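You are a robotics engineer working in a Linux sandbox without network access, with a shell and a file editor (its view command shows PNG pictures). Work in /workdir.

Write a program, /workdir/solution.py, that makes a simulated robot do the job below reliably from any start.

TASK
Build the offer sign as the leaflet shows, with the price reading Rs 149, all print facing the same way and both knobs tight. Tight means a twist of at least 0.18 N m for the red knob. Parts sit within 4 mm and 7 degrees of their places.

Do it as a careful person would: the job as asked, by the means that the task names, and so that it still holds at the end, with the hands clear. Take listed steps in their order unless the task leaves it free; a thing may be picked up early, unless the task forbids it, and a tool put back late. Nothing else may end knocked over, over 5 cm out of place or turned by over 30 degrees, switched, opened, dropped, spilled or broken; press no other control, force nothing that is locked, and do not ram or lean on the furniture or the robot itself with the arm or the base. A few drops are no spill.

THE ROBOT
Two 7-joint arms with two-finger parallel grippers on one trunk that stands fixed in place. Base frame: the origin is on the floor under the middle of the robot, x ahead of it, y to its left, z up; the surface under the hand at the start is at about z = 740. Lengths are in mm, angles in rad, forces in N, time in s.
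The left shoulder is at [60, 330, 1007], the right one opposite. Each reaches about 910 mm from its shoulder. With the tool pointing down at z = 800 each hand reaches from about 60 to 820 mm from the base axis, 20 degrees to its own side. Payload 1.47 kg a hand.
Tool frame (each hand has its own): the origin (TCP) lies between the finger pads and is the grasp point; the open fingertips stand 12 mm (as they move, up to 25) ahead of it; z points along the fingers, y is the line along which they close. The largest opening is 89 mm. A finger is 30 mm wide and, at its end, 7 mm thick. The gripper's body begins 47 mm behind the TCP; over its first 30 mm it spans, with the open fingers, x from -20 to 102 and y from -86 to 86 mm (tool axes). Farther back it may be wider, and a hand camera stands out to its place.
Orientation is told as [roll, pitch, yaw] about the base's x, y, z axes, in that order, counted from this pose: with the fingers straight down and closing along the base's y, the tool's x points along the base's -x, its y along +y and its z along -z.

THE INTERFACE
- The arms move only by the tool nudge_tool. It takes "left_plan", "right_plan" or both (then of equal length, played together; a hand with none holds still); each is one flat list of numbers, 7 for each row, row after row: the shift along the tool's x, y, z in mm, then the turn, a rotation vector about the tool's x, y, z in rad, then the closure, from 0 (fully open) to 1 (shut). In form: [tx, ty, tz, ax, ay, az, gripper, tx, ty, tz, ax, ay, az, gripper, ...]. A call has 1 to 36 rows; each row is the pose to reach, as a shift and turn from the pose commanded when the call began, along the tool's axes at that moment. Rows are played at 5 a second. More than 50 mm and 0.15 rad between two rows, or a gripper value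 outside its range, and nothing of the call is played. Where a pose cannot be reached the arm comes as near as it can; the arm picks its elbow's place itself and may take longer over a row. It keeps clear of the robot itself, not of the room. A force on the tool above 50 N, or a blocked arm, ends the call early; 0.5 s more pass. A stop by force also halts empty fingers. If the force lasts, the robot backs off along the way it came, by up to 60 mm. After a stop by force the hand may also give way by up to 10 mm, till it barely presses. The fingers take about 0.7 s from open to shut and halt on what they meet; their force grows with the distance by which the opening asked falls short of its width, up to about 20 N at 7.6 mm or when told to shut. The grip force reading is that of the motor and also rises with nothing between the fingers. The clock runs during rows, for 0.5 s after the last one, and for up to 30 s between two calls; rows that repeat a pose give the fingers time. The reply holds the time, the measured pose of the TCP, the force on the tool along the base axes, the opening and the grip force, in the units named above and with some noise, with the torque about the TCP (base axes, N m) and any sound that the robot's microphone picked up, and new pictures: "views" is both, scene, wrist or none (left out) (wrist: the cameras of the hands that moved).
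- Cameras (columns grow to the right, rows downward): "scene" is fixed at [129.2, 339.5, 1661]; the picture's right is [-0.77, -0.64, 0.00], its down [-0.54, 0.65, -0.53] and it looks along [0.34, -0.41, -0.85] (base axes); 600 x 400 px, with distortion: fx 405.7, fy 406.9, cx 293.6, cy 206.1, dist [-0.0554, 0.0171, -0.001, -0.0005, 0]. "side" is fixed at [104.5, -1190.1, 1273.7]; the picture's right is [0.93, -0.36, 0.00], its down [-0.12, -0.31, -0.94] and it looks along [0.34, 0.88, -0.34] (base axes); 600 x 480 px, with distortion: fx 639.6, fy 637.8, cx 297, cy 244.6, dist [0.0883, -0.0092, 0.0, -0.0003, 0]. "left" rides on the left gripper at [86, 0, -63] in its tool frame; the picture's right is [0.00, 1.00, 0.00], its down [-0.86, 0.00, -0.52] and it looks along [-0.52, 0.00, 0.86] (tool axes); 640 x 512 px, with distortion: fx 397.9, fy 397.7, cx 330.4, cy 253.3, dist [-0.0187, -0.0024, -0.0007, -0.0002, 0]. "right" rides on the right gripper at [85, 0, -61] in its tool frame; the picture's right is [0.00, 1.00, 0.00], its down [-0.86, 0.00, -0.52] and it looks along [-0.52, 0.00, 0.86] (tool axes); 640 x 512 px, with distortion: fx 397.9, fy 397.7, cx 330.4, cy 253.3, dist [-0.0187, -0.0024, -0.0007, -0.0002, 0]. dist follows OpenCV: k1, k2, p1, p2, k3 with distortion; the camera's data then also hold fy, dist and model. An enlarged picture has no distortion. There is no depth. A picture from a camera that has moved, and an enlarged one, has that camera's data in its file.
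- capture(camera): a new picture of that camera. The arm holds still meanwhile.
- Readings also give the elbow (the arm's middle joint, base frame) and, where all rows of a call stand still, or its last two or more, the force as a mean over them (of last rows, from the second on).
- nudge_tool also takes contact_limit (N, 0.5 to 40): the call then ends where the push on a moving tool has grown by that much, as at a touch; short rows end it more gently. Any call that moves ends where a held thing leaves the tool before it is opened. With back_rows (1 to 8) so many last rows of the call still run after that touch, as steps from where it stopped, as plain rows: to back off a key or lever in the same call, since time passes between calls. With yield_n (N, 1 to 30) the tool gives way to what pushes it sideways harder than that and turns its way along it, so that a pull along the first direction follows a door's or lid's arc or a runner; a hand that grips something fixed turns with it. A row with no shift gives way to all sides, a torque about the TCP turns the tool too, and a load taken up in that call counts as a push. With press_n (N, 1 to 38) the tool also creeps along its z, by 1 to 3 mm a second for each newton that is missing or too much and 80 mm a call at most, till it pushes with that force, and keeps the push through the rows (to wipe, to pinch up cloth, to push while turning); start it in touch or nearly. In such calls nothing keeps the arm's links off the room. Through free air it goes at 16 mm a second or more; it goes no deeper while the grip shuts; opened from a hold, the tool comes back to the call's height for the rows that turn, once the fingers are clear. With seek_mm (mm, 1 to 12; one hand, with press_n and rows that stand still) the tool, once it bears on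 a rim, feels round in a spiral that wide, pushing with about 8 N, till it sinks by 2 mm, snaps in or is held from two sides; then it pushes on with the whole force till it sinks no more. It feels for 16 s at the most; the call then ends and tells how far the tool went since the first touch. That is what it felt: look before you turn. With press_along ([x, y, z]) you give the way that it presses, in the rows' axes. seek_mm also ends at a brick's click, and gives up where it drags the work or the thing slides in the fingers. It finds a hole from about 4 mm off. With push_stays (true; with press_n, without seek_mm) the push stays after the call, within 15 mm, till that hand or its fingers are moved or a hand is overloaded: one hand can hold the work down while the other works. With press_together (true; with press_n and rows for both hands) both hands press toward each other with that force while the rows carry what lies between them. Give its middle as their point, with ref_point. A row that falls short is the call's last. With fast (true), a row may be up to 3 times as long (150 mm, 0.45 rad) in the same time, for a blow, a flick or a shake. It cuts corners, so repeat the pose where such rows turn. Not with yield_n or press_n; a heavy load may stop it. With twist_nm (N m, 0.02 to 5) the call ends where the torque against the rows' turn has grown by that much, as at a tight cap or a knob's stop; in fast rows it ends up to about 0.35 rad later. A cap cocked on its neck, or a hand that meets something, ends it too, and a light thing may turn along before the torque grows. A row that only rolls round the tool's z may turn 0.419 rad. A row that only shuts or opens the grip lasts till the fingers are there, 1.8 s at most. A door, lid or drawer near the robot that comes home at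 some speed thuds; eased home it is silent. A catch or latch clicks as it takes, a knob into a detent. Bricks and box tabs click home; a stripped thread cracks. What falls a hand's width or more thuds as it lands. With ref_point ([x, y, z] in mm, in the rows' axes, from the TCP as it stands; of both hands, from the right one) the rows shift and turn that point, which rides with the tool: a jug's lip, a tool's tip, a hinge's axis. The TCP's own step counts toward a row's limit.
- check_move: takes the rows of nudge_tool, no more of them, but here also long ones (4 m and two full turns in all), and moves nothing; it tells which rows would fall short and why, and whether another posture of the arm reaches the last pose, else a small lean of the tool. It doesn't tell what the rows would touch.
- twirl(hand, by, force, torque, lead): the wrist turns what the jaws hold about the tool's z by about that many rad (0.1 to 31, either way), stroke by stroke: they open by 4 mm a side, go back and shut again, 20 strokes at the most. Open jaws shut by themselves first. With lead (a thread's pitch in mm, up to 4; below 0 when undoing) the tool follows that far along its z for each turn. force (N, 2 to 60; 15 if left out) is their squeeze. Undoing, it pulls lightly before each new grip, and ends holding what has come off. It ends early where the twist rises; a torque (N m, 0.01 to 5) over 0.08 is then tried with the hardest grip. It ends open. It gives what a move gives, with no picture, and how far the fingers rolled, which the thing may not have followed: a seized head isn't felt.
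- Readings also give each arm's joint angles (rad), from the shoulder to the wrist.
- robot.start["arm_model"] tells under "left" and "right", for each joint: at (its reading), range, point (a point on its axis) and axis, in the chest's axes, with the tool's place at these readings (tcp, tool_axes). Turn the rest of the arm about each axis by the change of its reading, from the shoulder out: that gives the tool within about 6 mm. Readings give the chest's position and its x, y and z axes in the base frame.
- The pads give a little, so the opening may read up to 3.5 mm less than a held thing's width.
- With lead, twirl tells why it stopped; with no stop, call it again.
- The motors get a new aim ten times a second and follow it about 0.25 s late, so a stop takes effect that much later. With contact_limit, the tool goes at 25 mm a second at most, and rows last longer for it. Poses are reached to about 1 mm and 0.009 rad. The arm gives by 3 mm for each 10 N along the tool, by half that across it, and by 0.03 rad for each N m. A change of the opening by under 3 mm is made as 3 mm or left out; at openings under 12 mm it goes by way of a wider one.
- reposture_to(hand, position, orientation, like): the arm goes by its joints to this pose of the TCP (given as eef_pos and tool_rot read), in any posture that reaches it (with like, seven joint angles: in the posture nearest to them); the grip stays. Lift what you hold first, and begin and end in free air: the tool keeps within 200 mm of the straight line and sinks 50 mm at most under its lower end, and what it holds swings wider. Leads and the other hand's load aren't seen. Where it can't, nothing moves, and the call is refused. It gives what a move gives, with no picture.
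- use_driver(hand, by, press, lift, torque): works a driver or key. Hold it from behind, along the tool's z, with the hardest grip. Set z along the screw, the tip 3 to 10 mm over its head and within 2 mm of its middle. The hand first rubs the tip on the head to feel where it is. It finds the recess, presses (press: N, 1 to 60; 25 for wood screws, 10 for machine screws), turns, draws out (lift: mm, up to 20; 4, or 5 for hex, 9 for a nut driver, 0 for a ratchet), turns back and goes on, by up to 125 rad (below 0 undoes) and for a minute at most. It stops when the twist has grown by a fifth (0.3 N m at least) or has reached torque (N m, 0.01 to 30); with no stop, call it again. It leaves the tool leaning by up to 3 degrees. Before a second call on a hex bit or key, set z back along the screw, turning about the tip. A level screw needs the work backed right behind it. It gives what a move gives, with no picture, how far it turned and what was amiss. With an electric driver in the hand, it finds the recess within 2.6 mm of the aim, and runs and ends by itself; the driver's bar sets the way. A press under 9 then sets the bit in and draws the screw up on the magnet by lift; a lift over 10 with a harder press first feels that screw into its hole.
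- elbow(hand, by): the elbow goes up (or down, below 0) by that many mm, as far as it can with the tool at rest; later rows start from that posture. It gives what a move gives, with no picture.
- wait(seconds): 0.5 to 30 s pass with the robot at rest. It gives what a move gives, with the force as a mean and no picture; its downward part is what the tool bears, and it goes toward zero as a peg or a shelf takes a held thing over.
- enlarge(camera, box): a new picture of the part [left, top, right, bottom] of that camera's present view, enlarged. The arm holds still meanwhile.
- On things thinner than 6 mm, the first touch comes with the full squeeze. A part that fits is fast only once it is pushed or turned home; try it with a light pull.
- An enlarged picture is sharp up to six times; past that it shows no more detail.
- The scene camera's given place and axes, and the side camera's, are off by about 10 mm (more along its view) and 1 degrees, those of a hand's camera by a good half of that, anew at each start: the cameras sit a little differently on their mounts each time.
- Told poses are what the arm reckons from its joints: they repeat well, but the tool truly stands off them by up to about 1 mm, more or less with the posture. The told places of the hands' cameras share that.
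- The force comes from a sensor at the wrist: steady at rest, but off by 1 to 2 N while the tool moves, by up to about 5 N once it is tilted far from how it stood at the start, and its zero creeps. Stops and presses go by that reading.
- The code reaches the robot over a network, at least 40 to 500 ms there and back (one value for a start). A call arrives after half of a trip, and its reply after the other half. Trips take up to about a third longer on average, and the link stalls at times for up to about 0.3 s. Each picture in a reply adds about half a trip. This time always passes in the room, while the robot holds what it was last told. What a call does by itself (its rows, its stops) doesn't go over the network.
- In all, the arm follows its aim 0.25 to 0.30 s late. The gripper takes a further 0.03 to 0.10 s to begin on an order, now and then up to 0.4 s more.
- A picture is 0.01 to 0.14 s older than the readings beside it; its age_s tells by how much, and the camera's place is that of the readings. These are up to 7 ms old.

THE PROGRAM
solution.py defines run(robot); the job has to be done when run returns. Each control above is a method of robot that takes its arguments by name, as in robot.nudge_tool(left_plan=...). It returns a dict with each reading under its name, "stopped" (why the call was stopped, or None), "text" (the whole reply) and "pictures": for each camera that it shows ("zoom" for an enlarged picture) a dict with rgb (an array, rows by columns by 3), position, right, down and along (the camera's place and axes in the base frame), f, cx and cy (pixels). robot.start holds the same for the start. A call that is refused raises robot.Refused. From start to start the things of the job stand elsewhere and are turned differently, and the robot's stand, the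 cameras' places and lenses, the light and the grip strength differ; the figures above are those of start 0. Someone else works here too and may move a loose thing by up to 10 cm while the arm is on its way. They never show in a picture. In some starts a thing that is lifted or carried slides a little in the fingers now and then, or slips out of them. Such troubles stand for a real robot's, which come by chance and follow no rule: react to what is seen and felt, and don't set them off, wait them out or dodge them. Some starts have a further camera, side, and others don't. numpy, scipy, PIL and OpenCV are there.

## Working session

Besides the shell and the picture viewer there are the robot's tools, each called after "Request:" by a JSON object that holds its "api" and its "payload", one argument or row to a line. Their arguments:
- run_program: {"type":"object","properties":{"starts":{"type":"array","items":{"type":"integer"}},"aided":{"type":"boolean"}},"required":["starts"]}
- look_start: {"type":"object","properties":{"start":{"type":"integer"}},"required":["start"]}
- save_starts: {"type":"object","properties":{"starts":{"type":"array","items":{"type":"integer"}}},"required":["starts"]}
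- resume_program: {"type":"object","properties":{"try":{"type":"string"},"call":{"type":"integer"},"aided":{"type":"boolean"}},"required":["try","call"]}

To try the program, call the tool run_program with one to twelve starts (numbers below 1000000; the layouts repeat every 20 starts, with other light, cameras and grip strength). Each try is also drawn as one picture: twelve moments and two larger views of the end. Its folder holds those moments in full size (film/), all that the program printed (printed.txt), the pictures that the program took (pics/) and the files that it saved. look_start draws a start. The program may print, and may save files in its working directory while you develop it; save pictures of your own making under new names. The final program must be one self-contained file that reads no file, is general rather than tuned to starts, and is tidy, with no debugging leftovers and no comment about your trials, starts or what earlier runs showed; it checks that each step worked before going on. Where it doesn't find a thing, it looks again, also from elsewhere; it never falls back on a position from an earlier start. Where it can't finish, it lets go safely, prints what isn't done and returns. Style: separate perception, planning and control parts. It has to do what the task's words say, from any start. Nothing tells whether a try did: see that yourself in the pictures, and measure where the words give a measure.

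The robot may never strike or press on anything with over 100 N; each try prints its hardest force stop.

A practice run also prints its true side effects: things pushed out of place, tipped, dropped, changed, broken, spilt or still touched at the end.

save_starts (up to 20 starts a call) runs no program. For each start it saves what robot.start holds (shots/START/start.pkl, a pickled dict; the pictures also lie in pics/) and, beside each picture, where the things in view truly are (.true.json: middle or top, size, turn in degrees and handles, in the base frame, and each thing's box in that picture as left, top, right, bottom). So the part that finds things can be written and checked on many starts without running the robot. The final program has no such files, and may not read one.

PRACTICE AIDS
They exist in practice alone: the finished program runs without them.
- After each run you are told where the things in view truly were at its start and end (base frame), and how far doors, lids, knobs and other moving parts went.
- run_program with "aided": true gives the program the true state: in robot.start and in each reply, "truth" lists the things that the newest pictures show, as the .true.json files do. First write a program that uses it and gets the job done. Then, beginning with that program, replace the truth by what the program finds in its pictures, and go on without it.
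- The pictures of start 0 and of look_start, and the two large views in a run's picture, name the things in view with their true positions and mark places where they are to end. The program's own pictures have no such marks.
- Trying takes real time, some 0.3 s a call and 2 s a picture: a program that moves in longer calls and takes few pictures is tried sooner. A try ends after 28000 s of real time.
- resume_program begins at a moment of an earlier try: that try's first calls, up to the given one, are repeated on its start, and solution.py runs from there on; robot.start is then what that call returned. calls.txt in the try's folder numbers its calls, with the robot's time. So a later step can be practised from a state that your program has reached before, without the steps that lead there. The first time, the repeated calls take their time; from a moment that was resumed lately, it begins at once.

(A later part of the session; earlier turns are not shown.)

```bash
cd /workdir; ls; ls dev; wc -l src/*.py; ls runs | tail -30
```

```text
build.py
dev
pics
runs
shots
solution.py
src
start0
__pycache__
cal.pkl
cal_truthinit.pkl
calls.py
data.py
drops.py
ed.py
exp.json
fallback_047.py
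fit0.py
gaps.py
inhand.py
inhand_dump.py
inhand_eval.py
inhand_show.py
inhand_syn.py
inject.py
inject.txt
joints.py
lib0.py
lib1.py
m2.py
m3.py
m4.py
m5.py
m6.py
meas1.py
meas2.py
meas3.py
meas4.py
meas5.py
mont.py
patch_knob.txt
patch_strokes.txt
pecks.py
pecks2.py
pics.py
plot.py
replay.py
showfit.py
slips.py
snap.py
snaps
stock.py
stocks
survey.py
t2.sh
t_all.py
t_cal.py
t_col.py
t_col2.py
t_det.py
t_face.py
t_jaw.py
t_lack.py
t_map.py
t_read.py
t_stock.py
tab.py
tr.sh
trace.py
   209 src/a_geom.py
   174 src/b_parts.py
   394 src/c_vision.py
   414 src/d_find.py
   460 src/e_plan.py
   153 src/f_control.py
   615 src/g_job.py
  2419 total
049_start207
049_start208
049_start209
049_start210
049_start212
050_start220
050_start221
050_start222
050_start223
050_start224
050_start225
050_start226
050_start227
050_start228
050_start229
050_start230
050_start231
051_start232
051_start233
051_start234
051_start235
051_start236
051_start237
051_start238
051_start239
051_start240
051_start241
051_start242
051_start243
052_start232
```

```bash
cd /workdir; cat src/g_job.py
```

```text
from f_control import *

# =============================================================================
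# Control: the job
# =============================================================================

# The leaflet's steps: the part, what it is fitted to, and where.
STEPS = [
    *(("post", "foot", (x, 0, PLATE_TOP)) for x in (-SPAN, SPAN)),
    ("price rail", "foot", (0, 0, COLLAR_TOP)),
    *((text, "price rail", (x, 0, 6)) for text, x in POCKETS.items()),
    ("top rail", "foot", (0, 0, SHOULDER)),
    *(("knob", "top rail", (x, 0, STUD_TOP - SHOULDER - 4.8)) for x in (-SPAN, SPAN)),
    ("poster", "top rail", (0, 0, RAIL_TOP - SHOULDER)),
]
# Where to try a part on its hole, in units of the hole's capture.
PECKS = [np.zeros(3)] + [radius * turn(EZ, angle) @ EY for radius, angles in (
    (1, (0, 180, 60, 240, 120, 300)), (1.9, (90, 270, 30, 210, 150, 330, 0, 180))) for angle in angles]


class Unfinished(Exception):
    """The job can't go on."""


# Besides plain setbacks, pictures that show nothing of use can upset the sums.
TROUBLES = Setback, ValueError, LookupError, cv2.error


class Job:
    """Builds the sign, with one arm at work and the other out of the way."""

    def __init__(self, robot):
        readings = dict(robot.start)
        self.arms = {hand: Arm(robot, hand, readings) for hand in ("left", "right")}
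        self.arm = self.arms["left"]
        self.scene = Scene()
        self.spurned, self.pulled, self.searched = [], [], []

    # ----- arms

    def park(self, arm):
        arm.travel(pose((330, 480 * arm.side, 1080), tool_axes(90 * arm.side)), self.scene.obstacles())
        if arm.contortion > 0.6:
            arm.unwind()

    def use(self, arm):
        """Makes an arm the working one. An arm whose joints are winding toward their ends starts afresh."""
        if arm is not self.arm or arm.contortion > 1.5:
            self.park(self.arm)
        self.arm = arm

    def nearer_arm(self, place):
        return self.arms["left" if place[1] > 0 else "right"]

    def back_off(self, by=STANDOFF):
        self.arm.shift_to(self.arm.reach.drawn_in(standoff(self.arm.aim, by)), 25)

    # ----- looking

    def look_at(self, target, yaw, elevation, distance_to, leeway=75):
        """A list of the one view that comes nearest to the wish; empty if there is no place to look from."""
        arm, obstacles = self.arm, self.scene.obstacles()
        T = viewpoint(arm.reach, np.array(target, float), yaw, elevation, distance_to, obstacles, arm.cargo, leeway)
        if T is None:
            return []
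        arm.travel(T, obstacles, OPEN)
        return [arm.look()]

    def look_round(self, target, distance_to, elevation=62):
        """Views of a place from both sides."""
        bearing = heading(target - self.arm.reach.shoulder)
        twists = (60, 300) if self.arm.twist < 180 else (300, 60)
        return [view for twist in twists for view in self.look_at(target, bearing + twist, elevation, distance_to, 30)]

    def sweep(self, ahead):
        """Views of the whole table from both hands."""
        views = []
        for arm in sorted(self.arms.values(), key=lambda arm: arm is not self.arm):
            self.use(arm)
            own = []
            for aside, yaw, distance_to in ((140, 15, 500), (320, 50, 440), (300, 305, 440)):
                own += self.look_at((ahead, aside * arm.side, TABLE), yaw * arm.side, 62, distance_to)
            if arm.camera.table_colour is None:
                arm.camera.table_colour = table_colour(own)
            views += own
        return views

    def survey(self):
        """Finds the foot, calibrates both cameras on it, and finds the parts."""
        scene, views = self.scene, []
        for arm in self.arms.values():
            arm.raise_elbow()
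        self.park(self.arms["right"])
        for ahead in (590, 470, 700, 590):
            views = views[-12:] + self.sweep(ahead)
            sightings = agreeing([sighting for view in views[-6:] for sighting in foot_sightings(view)])
            if not sightings:
                continue
            scene.foot = Body("foot", level(max(sightings, key=lambda sighting: sighting[1].support)[1].pose))
            scene.table = Table(views, scene.foot)
            for arm in sorted(self.arms.values(), key=lambda arm: arm is not self.arm):
                self.use(arm)
                close = [view for yaw, elevation in ((275, 70), (20, 55), (75, 75))
                         for view in self.look_at(scene.foot.middle, yaw * arm.side, elevation, 320)]
                own = [sighting for sighting in sightings if sighting[0].camera is arm.camera]
                own += [found for view in close for found in foot_sightings(view)]
                taken = [view for view in views + close if view.camera is arm.camera]
                foot = calibrate(arm.camera, agreeing(own), taken)
                if foot is None:
                    break
                scene.foot.pose, views = foot, views + close
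            else:
                scene.table = Table(views, scene.foot)
                scene.take_stock(views)
                return
        raise Unfinished("the foot isn't to be found")

    def find_sign(self):
        """Measures the foot anew, wherever it has got to."""
        scene = self.scene
        for distance_to in (330, 440, 520):
            views = self.look_round(scene.foot.middle, distance_to)
            if views and scene.follow_sign(views, 6):
                return
            sightings = agreeing([sighting for view in views for sighting in foot_sightings(view)])
            if sightings:
                scene.move_sign(level(sightings[-1][1].pose))
        raise Unfinished("the foot isn't to be found")

    def search(self, place):
        """Takes stock round a place, from other viewpoints if it has been searched before."""
        target = np.array([*place[:2], TABLE + 20])
        again = sum(np.linalg.norm(target - other) < 30 for other in self.searched)
        self.searched.append(target)
        self.use(self.nearer_arm(place))
        views = self.look_round(target, *((400, 62), (380, 74), (360, 52))[again % 3])
        if len(views) > 1:
            self.scene.take_stock(views)

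    def read(self, part):
        """Looks at a block or the price rail until its front is known."""
        scene, views = self.scene, list(part.views)
        self.use(self.nearer_arm(part.middle))
        bearing = heading(part.middle - self.arm.reach.shoulder)
        if part.pose[:3, 1] @ (turn(EZ, bearing) @ EX - 2 * EZ) < 0:
            part.pose = part.pose @ HALF_TURN
        prints = scene.study(part, views)
        for aside in (0, 20, -20):
            inward = part.pose[:3, 1]
            if part.read or inward[2] > 0.6:
                break
            yaw = heading(inward) + aside if inward[2] > -0.6 else bearing + 60 * self.arm.side + 3 * aside
            fresh = self.look_at(part.middle, yaw, 45 if inward[2] > -0.6 else 65, 280, 45)
            views += fresh
            prints = scene.study(part, views)
            if prints == [None, None] and not part.read:
                part.pose = part.pose @ HALF_TURN
            for other in scene.loose:
                if fresh and other.kind == "block" and not other.read and other is not part:
                    scene.study(other, other.views + fresh)
        if not part.read and prints != [None, ""] and part.pose[2, 2] > -0.5:
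            scene.loose.remove(part)
        part.read = True

    def find(self, kind):
        """Loose parts of a kind, or else blocks that may be it; looks further afield until there is one."""
        scene = self.scene
        places = [scene.foot.middle + (0, aside, 0) for aside in (-280, 280, 0)]
        places += [(x, y) for x in (450, 700) for y in (-130, -400, 130, 400)]
        for place in [None, *places]:
            if place is not None:
                self.search(place)
            for part in sorted(scene.loose, key=lambda part: part.middle[0]):
                if family(part.kind) == family(kind) and not part.read and all(
                        other.kind != kind or not other.read for other in scene.loose):
                    self.read(part)
            for wanted in (kind, family(kind)):
                parts = [part for part in scene.loose if part.kind == wanted and part.read]
                if parts:
                    return parts
        raise Unfinished(f"the {kind} isn't to be found")

    def lose(self, part):
        """Looks for a part that isn't where it was thought to be."""
        if part in self.scene.loose:
            self.scene.loose.remove(part)
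        self.search(part.middle)

    # ----- drawing things near

    def draw_foot_near(self):
        """Slides the foot over the table until both hands reach both of its sockets."""
        scene, reaches = self.scene, {hand: arm.reach for hand, arm in self.arms.items()}
        for _ in range(4):
            if workable(scene.foot.pose, reaches.values(), scene.table.clutter, 682):
                return
            plan = plan_drag(scene.foot.pose, reaches, scene.room(scene.foot), scene.obstacles(scene.foot),
                             scene.table.clutter)
            if plan is None:
                return
            hand, grasp, poses = plan
            self.use(self.arms[hand])
            arm = self.arm
            arm.travel(standoff(poses[0] @ grasp.tool), scene.obstacles(), grasp.opening)
            if scene.follow_sign([arm.look()]) and gap(scene.foot.pose, poses[0])[0] < 8:
                tools = [scene.foot.pose @ inverse(poses[0]) @ T @ grasp.tool for T in poses]
                arm.shift_to(standoff(tools[0]))
                if not arm.line(tools[0], contact_limit=6):
                    arm.set_fingers(0)
                    if abs(arm.opening - grasp.width) < 4:
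                        arm.play(tools[1:], contact_limit=22)
                        scene.move_sign(level(arm.tool @ inverse(grasp.tool)))
                    arm.set_fingers(grasp.opening)
                self.back_off()
            self.find_sign()

    def draw_tray_near(self, part):
        """Pulls the tray of a part that lies too far off a little nearer, once at most; tells whether it tried."""
        scene, arm = self.scene, self.nearer_arm(part.middle)
        tray, far = scene.table.tray_under(part), np.linalg.norm((part.middle - arm.reach.shoulder)[:2]) > 690
        plan = far and tray and tray not in self.pulled and plan_pull(arm.reach, tray, scene.obstacles(tray))
        if not plan:
            return False
        tool, shift = plan
        self.use(arm)
        arm.travel(standoff(tool), scene.obstacles(), 36)
        if not arm.line(tool, contact_limit=5):
            arm.set_fingers(0)
            if not arm.empty:
                self.pulled.append(tray)
                arm.line(shifted(tool, shift), 10, contact_limit=10)
                scene.move_tray(tray, difference(arm.tool, tool)[:3] * (1, 1, 0))
            arm.set_fingers(36)
        self.back_off()
        return True

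    # ----- picking and setting down

    def line_up(self, part, grasp):
        """Brings the open fingers over a part, looks at it from there, and returns the pose in which to grasp it."""
        arm, scene = self.arm, self.scene
        views = [view for view in part.views if view.camera is arm.camera][-3:]
        if part.kind == "poster":
            # The hand sees it edge-on, and wouldn't notice if its tray had moved along it.
            views = self.look_at(part.middle, heading(part.pose[:3, 1]), 50, 280, 60)
        for _ in range(3):
            expected = grasp_pose(part, grasp)
            if len(views) < 2:
                views = views + self.look_at(part.middle, attitude(expected)[1] + 70, 55, 260, 135)
            arm.travel(standoff(expected), scene.obstacles(), grasp.opening)
            if not scene.follow_part(part, views + [arm.look()]):
                self.lose(part)
                raise Setback(f"the {part.kind} has moved")
            views, tool = part.views[:-1], grasp_pose(part, grasp)
            if np.all(np.less(gap(tool, expected), (5, 5))):
                break
        arm.play([*between(arm.aim, standoff(tool)), standoff(tool)])
        return tool

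    def pick(self, part, grasp):
        """Grasps and lifts a part. A grasp that fails stays on the list of those not to be tried again."""
        arm, scene = self.arm, self.scene
        self.spurned.append(grasp_pose(part, grasp))
        tool = self.spurned[-1] = self.line_up(part, grasp)
        if arm.line(tool, contact_limit=6) and gap(arm.tool, tool)[0] > 4:
            raise Setback(f"the fingers met something at the {part.kind}")
        rest = arm.wrench()
        arm.set_fingers(0)
        if arm.empty or not 0.6 * grasp.width - 3 < arm.opening < 1.2 * grasp.width + 3:
            arm.set_fingers(grasp.opening)
            self.back_off()
            self.lose(part)
            raise Setback(f"the fingers didn't close on the {part.kind}")
        scene.loose.remove(part)
        grip = inverse(arm.tool) @ tool @ inverse(grasp.held)
        arm.hold(part, shifted(grip, (inverse(grasp.held)[1, 3] - grip[1, 3]) * EY), grasp.opening)
        low, obstacles = arm.aim, scene.obstacles()
        arm.shift_to(raised(low, 18), 4)
        if (rest - arm.wrench())[2] > (0.95 if part.kind == "poster" else 1.7):
            arm.line(low, 4, contact_limit=8)
            arm.let_go()
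            scene.loose.append(part)
            raise Setback(f"the {part.kind} doesn't come free")
        self.spurned.pop()
        lifts = [height for height in range(34, 140, 15)
                 if clearance(raised(low, height), arm.opening, obstacles, arm.cargo) > 6]
        arm.shift_to(raised(low, min(lifts, default=34)), 15)
        self.check_grip(arm.look())

    def check_grip(self, view):
        """Updates how the held part sits in the fingers. The poster shows edge-on only."""
        arm = self.arm
        if arm.empty:
            raise Setback(f"the {arm.load.kind} has slipped out")
        if arm.load.kind != "poster":
            follow_held(arm.load, view, self.scene.bodies(), arm.pads)
            arm.grip = inverse(arm.tool) @ arm.load.pose

    def set_down(self, goal):
        """Stands the held part on the bare table, as upright as it can, and if possible ready to go to its goal."""
        arm, scene, part = self.arm, self.scene, self.arm.load
        grasp, obstacles = arm.grasp, scene.obstacles()
        T = plan_set_down(arm.reach, part, grasp, goal, scene.room(), obstacles)
        if T is None:
            raise Unfinished(f"there is no room for the {part.kind}")
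        arm.travel(raised(T, 45) @ grasp.held, obstacles)
        self.check_grip(arm.look())
        arm.shift_to(raised(T, 12 if arm.firm else 45) @ inverse(arm.grip))
        arm.line(T @ inverse(arm.grip), 4, contact_limit=4)
        arm.let_go(arm.opening + SLACK)
        arm.shift_to(standoff(arm.aim, 20), 5)
        self.back_off(40)
        scene.loose.append(part)
        part.pose, part.read = settled(part, part.pose), part.kind != "block"
        views = self.look_round(part.middle, 280)
        if not (views and scene.follow_part(part, views) and part.support > 0.62
                and rests(part, scene.bodies(part), scene.table)):
            self.lose(part)

    def take_anyhow(self, part):
        """Picks up a part that can't be fitted from where it lies."""
        obstacles, options = self.scene.obstacles(part), []
        for arm in self.arms.values():
            for cost, grasp in pick_options(arm.reach, part, self.untried(part, passing_grasps(part)), obstacles):
                rotation, drop = righted(part, grasp)
                options.append((cost - 12 * rotation[2, 2] + 0.3 * drop, arm, grasp))
        if not options:
            self.spurned.clear()
            self.lose(part)
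            raise Setback(f"the {part.kind} can't be grasped")
        _, arm, grasp = min(options, key=lambda option: option[0])
        self.use(arm)
        self.pick(part, grasp)

    def untried(self, part, grasps):
        return [grasp for grasp in grasps if grasp and not any(
            np.all(np.less(gap(grasp_pose(part, grasp), T), (8, 10))) for T in self.spurned)]

    # ----- fitting

    def sight(self, host):
        """Measures the sign and the held part from where the hand is, and tells whether the sign shows."""
        view, scene = self.arm.look(), self.scene
        self.check_grip(view)
        if not scene.follow_sign([view]):
            return False
        if host is not scene.foot:
            result = follow(host, [view], scene.bodies(), host.centred, (1.0, 1.0, 0.2), (0.2, 0.1, 0.5), 2.5)
            if result.support > 0.45:
                host.pose = result.pose
        return True

    def missed_ends(self, push, host):
        """Which ends of the held part stand on something. For a rail, the point at which the push acts tells."""
        point = self.arm.tool[:3, 3] + 1000 * np.cross(EZ, push[3:]) / max(push[2], 1)
        along = (point - self.arm.load.middle) @ host.pose[:3, 0]
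        return (along < 45, along > -45) if "rail" in self.arm.load.kind else (True, True)

    def square_up(self, goal):
        """Stands the poster on the ledge beside its slot; that levels it, and tells how far it has slid."""
        arm, ledge, clear = self.arm, goal @ pose((0, 9, 0)), HANDLING["poster"].clear
        above = raised(ledge, clear) @ inverse(arm.grip)
        arm.shift_to(raised(arm.aim, above[2, 3] - arm.aim[2, 3]))
        arm.shift_to(above)
        if arm.line(raised(above, -clear - 12), 4, contact_limit=6):
            arm.grip = inverse(arm.tool) @ raised(arm.load.pose, ledge[2, 3] - arm.load.bottom)
        arm.shift_to(raised(ledge, clear) @ inverse(arm.grip))

    def insert(self, host, seat):
        """Tries the held part on its hole, seats it and lets go; tells whether it went in.

        Each end of the part that misses is tried at the next of the pecks.
        """
        arm, way = self.arm, HANDLING[self.arm.load.kind]
        tries = [0, 0]

        def tool_at(height):
            first, second = (PECKS[count] * way.capture for count in tries)
            nudge = pose((first + second) / 2, turn(EZ, np.degrees((second[1] - first[1]) / (2 * SPAN))))
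            return raised(host.pose @ nudge @ seat, height) @ inverse(arm.grip)

        self.use(arm)
        arm.travel(tool_at(way.clear), self.scene.obstacles())
        if not self.sight(host):
            self.find_sign()
            arm.travel(tool_at(way.clear), self.scene.obstacles())
            self.sight(host)
        if way.clear > way.entry + 20:
            arm.shift_to(tool_at(way.clear))
            if arm.line(tool_at(way.entry + 10), contact_limit=5):
                if arm.load.kind != "poster":
                    return False
                self.square_up(host.pose @ seat)
            self.sight(host)
        while arm.firm and max(tries) < len(PECKS):
            arm.shift_to(tool_at(way.entry + 6))
            rest = arm.wrench()
            blocked = arm.line(tool_at(way.entry - 4.2), 4, contact_limit=22)
            push, slide = arm.wrench() - rest, arm.tool[2, 3] - tool_at(way.entry)[2, 3]
            if slide > 2.5:
                arm.grip = inverse(arm.tool) @ raised(arm.load.pose, -slide)
            elif not blocked and push[2] < 1.8 and np.linalg.norm(push[3:]) < 0.2:
                if way.entry > 5:
                    arm.line(tool_at(0.3), 10, contact_limit=8)
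                if arm.tool[2, 3] < tool_at(way.home)[2, 3]:
                    if way.skew:
                        arm.line(arm.aim @ arm.grip @ pose(rotation=turn(EZ, way.skew)) @ inverse(arm.grip))
                    arm.let_go()
                    return True
                push = np.r_[EZ, 0, 0, 0]
            missed = self.missed_ends(push, host)
            arm.line(raised(arm.aim, tool_at(way.entry + 10)[2, 3] - arm.aim[2, 3]), 10)
            tries = np.add(tries, missed)
            if arm.load.kind == "poster":
                self.square_up(host.pose @ seat)
            self.sight(host)
        return False

    def confirm(self, part):
        """Checks from two sides that a part sits where it should; if not, it no longer counts as fitted."""
        arm, scene, way = self.arm, self.scene, HANDLING[part.kind]
        self.back_off(max(STANDOFF, way.clear if part.kind == "price rail" else 0))
        views, yaw = [arm.look()], attitude(arm.aim)[1] + (70 if arm.twist < 180 else -70)
        self.use(arm)
        views += self.look_at(part.middle, yaw, 52, 260, 135)
        scene.follow_sign(views)
        result = follow(part, views, scene.bodies(), part.centred, 1.5, (1.5, 1, 1) if "rail" in part.kind else 2)
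        seen = Body(part.kind, result.pose, part.shape)
        if result.support > 0.4 and np.linalg.norm(seen.middle - part.middle) < 4 and lean(seen.pose) < 6:
            if "rail" in part.kind:
                part.pose = level(seen.pose, part.pose[2, 3])
            return True
        scene.fitted.remove(part)
        if result.support > 0.55:
            part.pose, part.views = result.pose, views
            scene.loose.append(part)
        else:
            self.lose(part)
        raise Setback(f"the {part.kind} isn't seated")

    def tighten(self, knob, rail):
        """Runs a knob down in quick strokes, and draws it tight in small steps."""
        obstacles = self.scene.obstacles(knob, rail)
        plans = [(*plan_strokes(arm.reach, knob, rail, obstacles), arm) for arm in self.arms.values()]
        _, tool_at, arm = min(plans, key=lambda plan: plan[0] + 2 * (plan[2] is not self.arm))
        self.use(arm)

        def arc(end):
            start = wrap(heading(arm.aim[:3, 1]) - heading(tool_at(0)[:3, 1]))
            return [tool_at(angle) for angle in np.linspace(start, end, int(abs(end - start) / 8.2) + 2)[1:]]

        def torque():
            push = arm.wrench() - rest
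            return push[5] + np.cross(arm.tool[:3, 3] - knob.middle, push[:3])[2] / 1000

        def take_hold():
            rows = [arm.aim, *arc(STROKE), tool_at(STROKE), tool_at(STROKE)]
            arm.play(rows, [1 - 34 / OPEN] * (len(rows) - 1) + [1.0])
            if not 22 < arm.opening < 31:
                raise Setback("the knob isn't between the fingers")

        def draw_tight():
            peak = 0
            for angle in np.arange(STROKE - 3, -STROKE - 1, -3):
                arm.play([tool_at(angle)])
                now = torque()
                peak = max(peak, now)
                if now > 0.27 or peak > 0.2 and now < peak - 0.03:
                    break
            return peak

        arm.travel(raised(tool_at(0), 30), self.scene.obstacles(), 38)
        if arm.line(tool_at(0), contact_limit=6):
            raise Setback("the fingers met something at the knob")
        rest, snug, peaks = arm.wrench(), False, [0]
        for _ in range(45):
            take_hold()
            if snug:
                peaks.append(draw_tight())
                snug = peaks[-1] > 0.09
            else:
                snug = arm.play(arc(-STROKE), twist_nm=0.12) or torque() > 0.09
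            if peaks[-1] > 0.27 or sum(peak > 0.2 for peak in peaks) > 1 or sum(peak > 0.15 for peak in peaks) > 3:
                break
        arm.set_fingers(36)
        self.back_off()
        if max(peaks) < 0.19:
            raise Setback("the knob doesn't tighten")
        knob.pose = pose((*knob.pose[:2, 3], TABLE + RAIL_TOP), knob.pose[:3, :3])

    def recover(self):
        """Gets the working hand clear after a setback."""
        arm = self.arm
        arm.call("wait", seconds=1)
        if not arm.load:
            arm.set_fingers(max(arm.opening, min(arm.opening + 12, 50)))
        with suppress(Setback):
            self.back_off(35)

    def trace_slip(self, goal):
        """Opens the fingers from which a part has slipped. Right over its seat, it may have dropped in."""
        part = self.arm.load
        self.arm.let_go()
        if np.linalg.norm((part.pose - goal)[:2, 3]) < 8:
            part.pose = goal
            self.scene.fitted.append(part)
        else:
            self.lose(part)

    def fetch(self, kind, goal):
        """Picks up a part of a kind, if possible so that it can be seated at the goal."""
        parts, plans = self.find(kind), []
        for part, arm in itertools.product(parts, self.arms.values()):
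            if part.kind == kind:
                cost, grasp = plan_fitting(arm.reach, part, self.untried(part, fitting_grasps(part)), goal,
                                           self.scene.obstacles(part))
                plans.append((cost + 0.5 * (arm is not self.nearer_arm(part.middle)), arm, part, grasp))
        _, arm, part, grasp = min(plans, key=lambda plan: plan[0], default=[None] * 4)
        if grasp:
            self.use(arm)
            self.pick(part, grasp)
        elif not self.draw_tray_near(parts[0]):
            self.take_anyhow(parts[0])

    def install(self, kind, host_kind, place):
        """One attempt at one of the leaflet's steps, from wherever the last attempt ended."""
        scene, seat = self.scene, pose(place)
        host = next(body for body in [scene.foot, *scene.fitted] if body.kind == host_kind)
        if self.arm.load and self.arm.empty:
            self.trace_slip(host.pose @ seat)
        for part in scene.fitted:
            if part.kind == kind and gap(part.pose, host.pose @ seat)[0] < 20:
                return self.confirm(part)
        if not self.arm.load:
            self.fetch(kind, host.pose @ seat)
        part = self.arm.load
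        if not part:
            return False
        cost, yaw = plan_seating(self.arm.reach, part, self.arm.grasp, host.pose @ seat, scene.obstacles())
        if part.kind == kind and cost < np.inf and self.arm.firm:
            if self.insert(host, seat @ pose(rotation=turn(EZ, yaw))):
                part.pose = host.pose @ seat
                scene.fitted.append(part)
                return self.confirm(part)
            self.back_off(HANDLING[kind].clear)
        if kind != "poster":
            self.set_down(host.pose @ seat)
        return False

    def tighten_last(self):
        self.tighten(self.scene.fitted[-1], next(body for body in self.scene.fitted if body.kind == "top rail"))

    def inspect(self):
        """Looks the finished sign over from both sides."""
        views = self.look_round(self.scene.foot.middle + 90 * EZ, 340, 42)
        if not (views and self.scene.follow_sign(views)):
            self.find_sign()
            return False
        missing = [part.kind for part in self.scene.fitted if self.scene.is_lacking(part, views)]
        if missing:
            raise Unfinished(f"the sign lacks the {' and the '.join(missing)}")
        return True

    def withdraw(self):
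        """Puts down whatever is held, and takes the hand away."""
        arm = self.arm
        if arm.empty:
            arm.load = None
        with suppress(*TROUBLES, Unfinished):
            if arm.load:
                self.recover()
                self.set_down(self.scene.foot.pose)
        with suppress(*TROUBLES):
            if arm.load:
                arm.line(raised(arm.aim, TABLE - arm.load.bottom), contact_limit=4)
                arm.let_go()
                self.back_off()
        with suppress(*TROUBLES, Unfinished):
            self.persist(self.park, self.arm)

    def persist(self, action, *arguments):
        """Repeats an action until it says that it is done."""
        reason, setback = "nothing came of it", False
        for _ in range(14):
            try:
                if setback:
                    self.recover()
                setback = False
                if action(*arguments) is not False:
                    return
            except TROUBLES as trouble:
                reason, setback = str(trouble), True
        raise Unfinished(reason)

    def build(self):
        """Does the job, and returns a report."""
        tasks = [("find the parts", self.survey), ("draw the foot near", self.draw_foot_near)]
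        for step in STEPS:
            tasks.append((f"fit the {step[0]}", self.install, *step))
            if step[0] == "knob":
                tasks.append(("tighten the knob", self.tighten_last))
        tasks.append(("check the sign", self.inspect))
        report = "The sign is built."
        for number, (_, *action) in enumerate(tasks):
            try:
                self.persist(*action)
            except Unfinished as reason:
                report = f"Stopped, as {reason}. Not done: {', '.join(task[0] for task in tasks[number:])}."
                break
        self.withdraw()
        return report


def run(robot):
    print(Job(robot).build())
```

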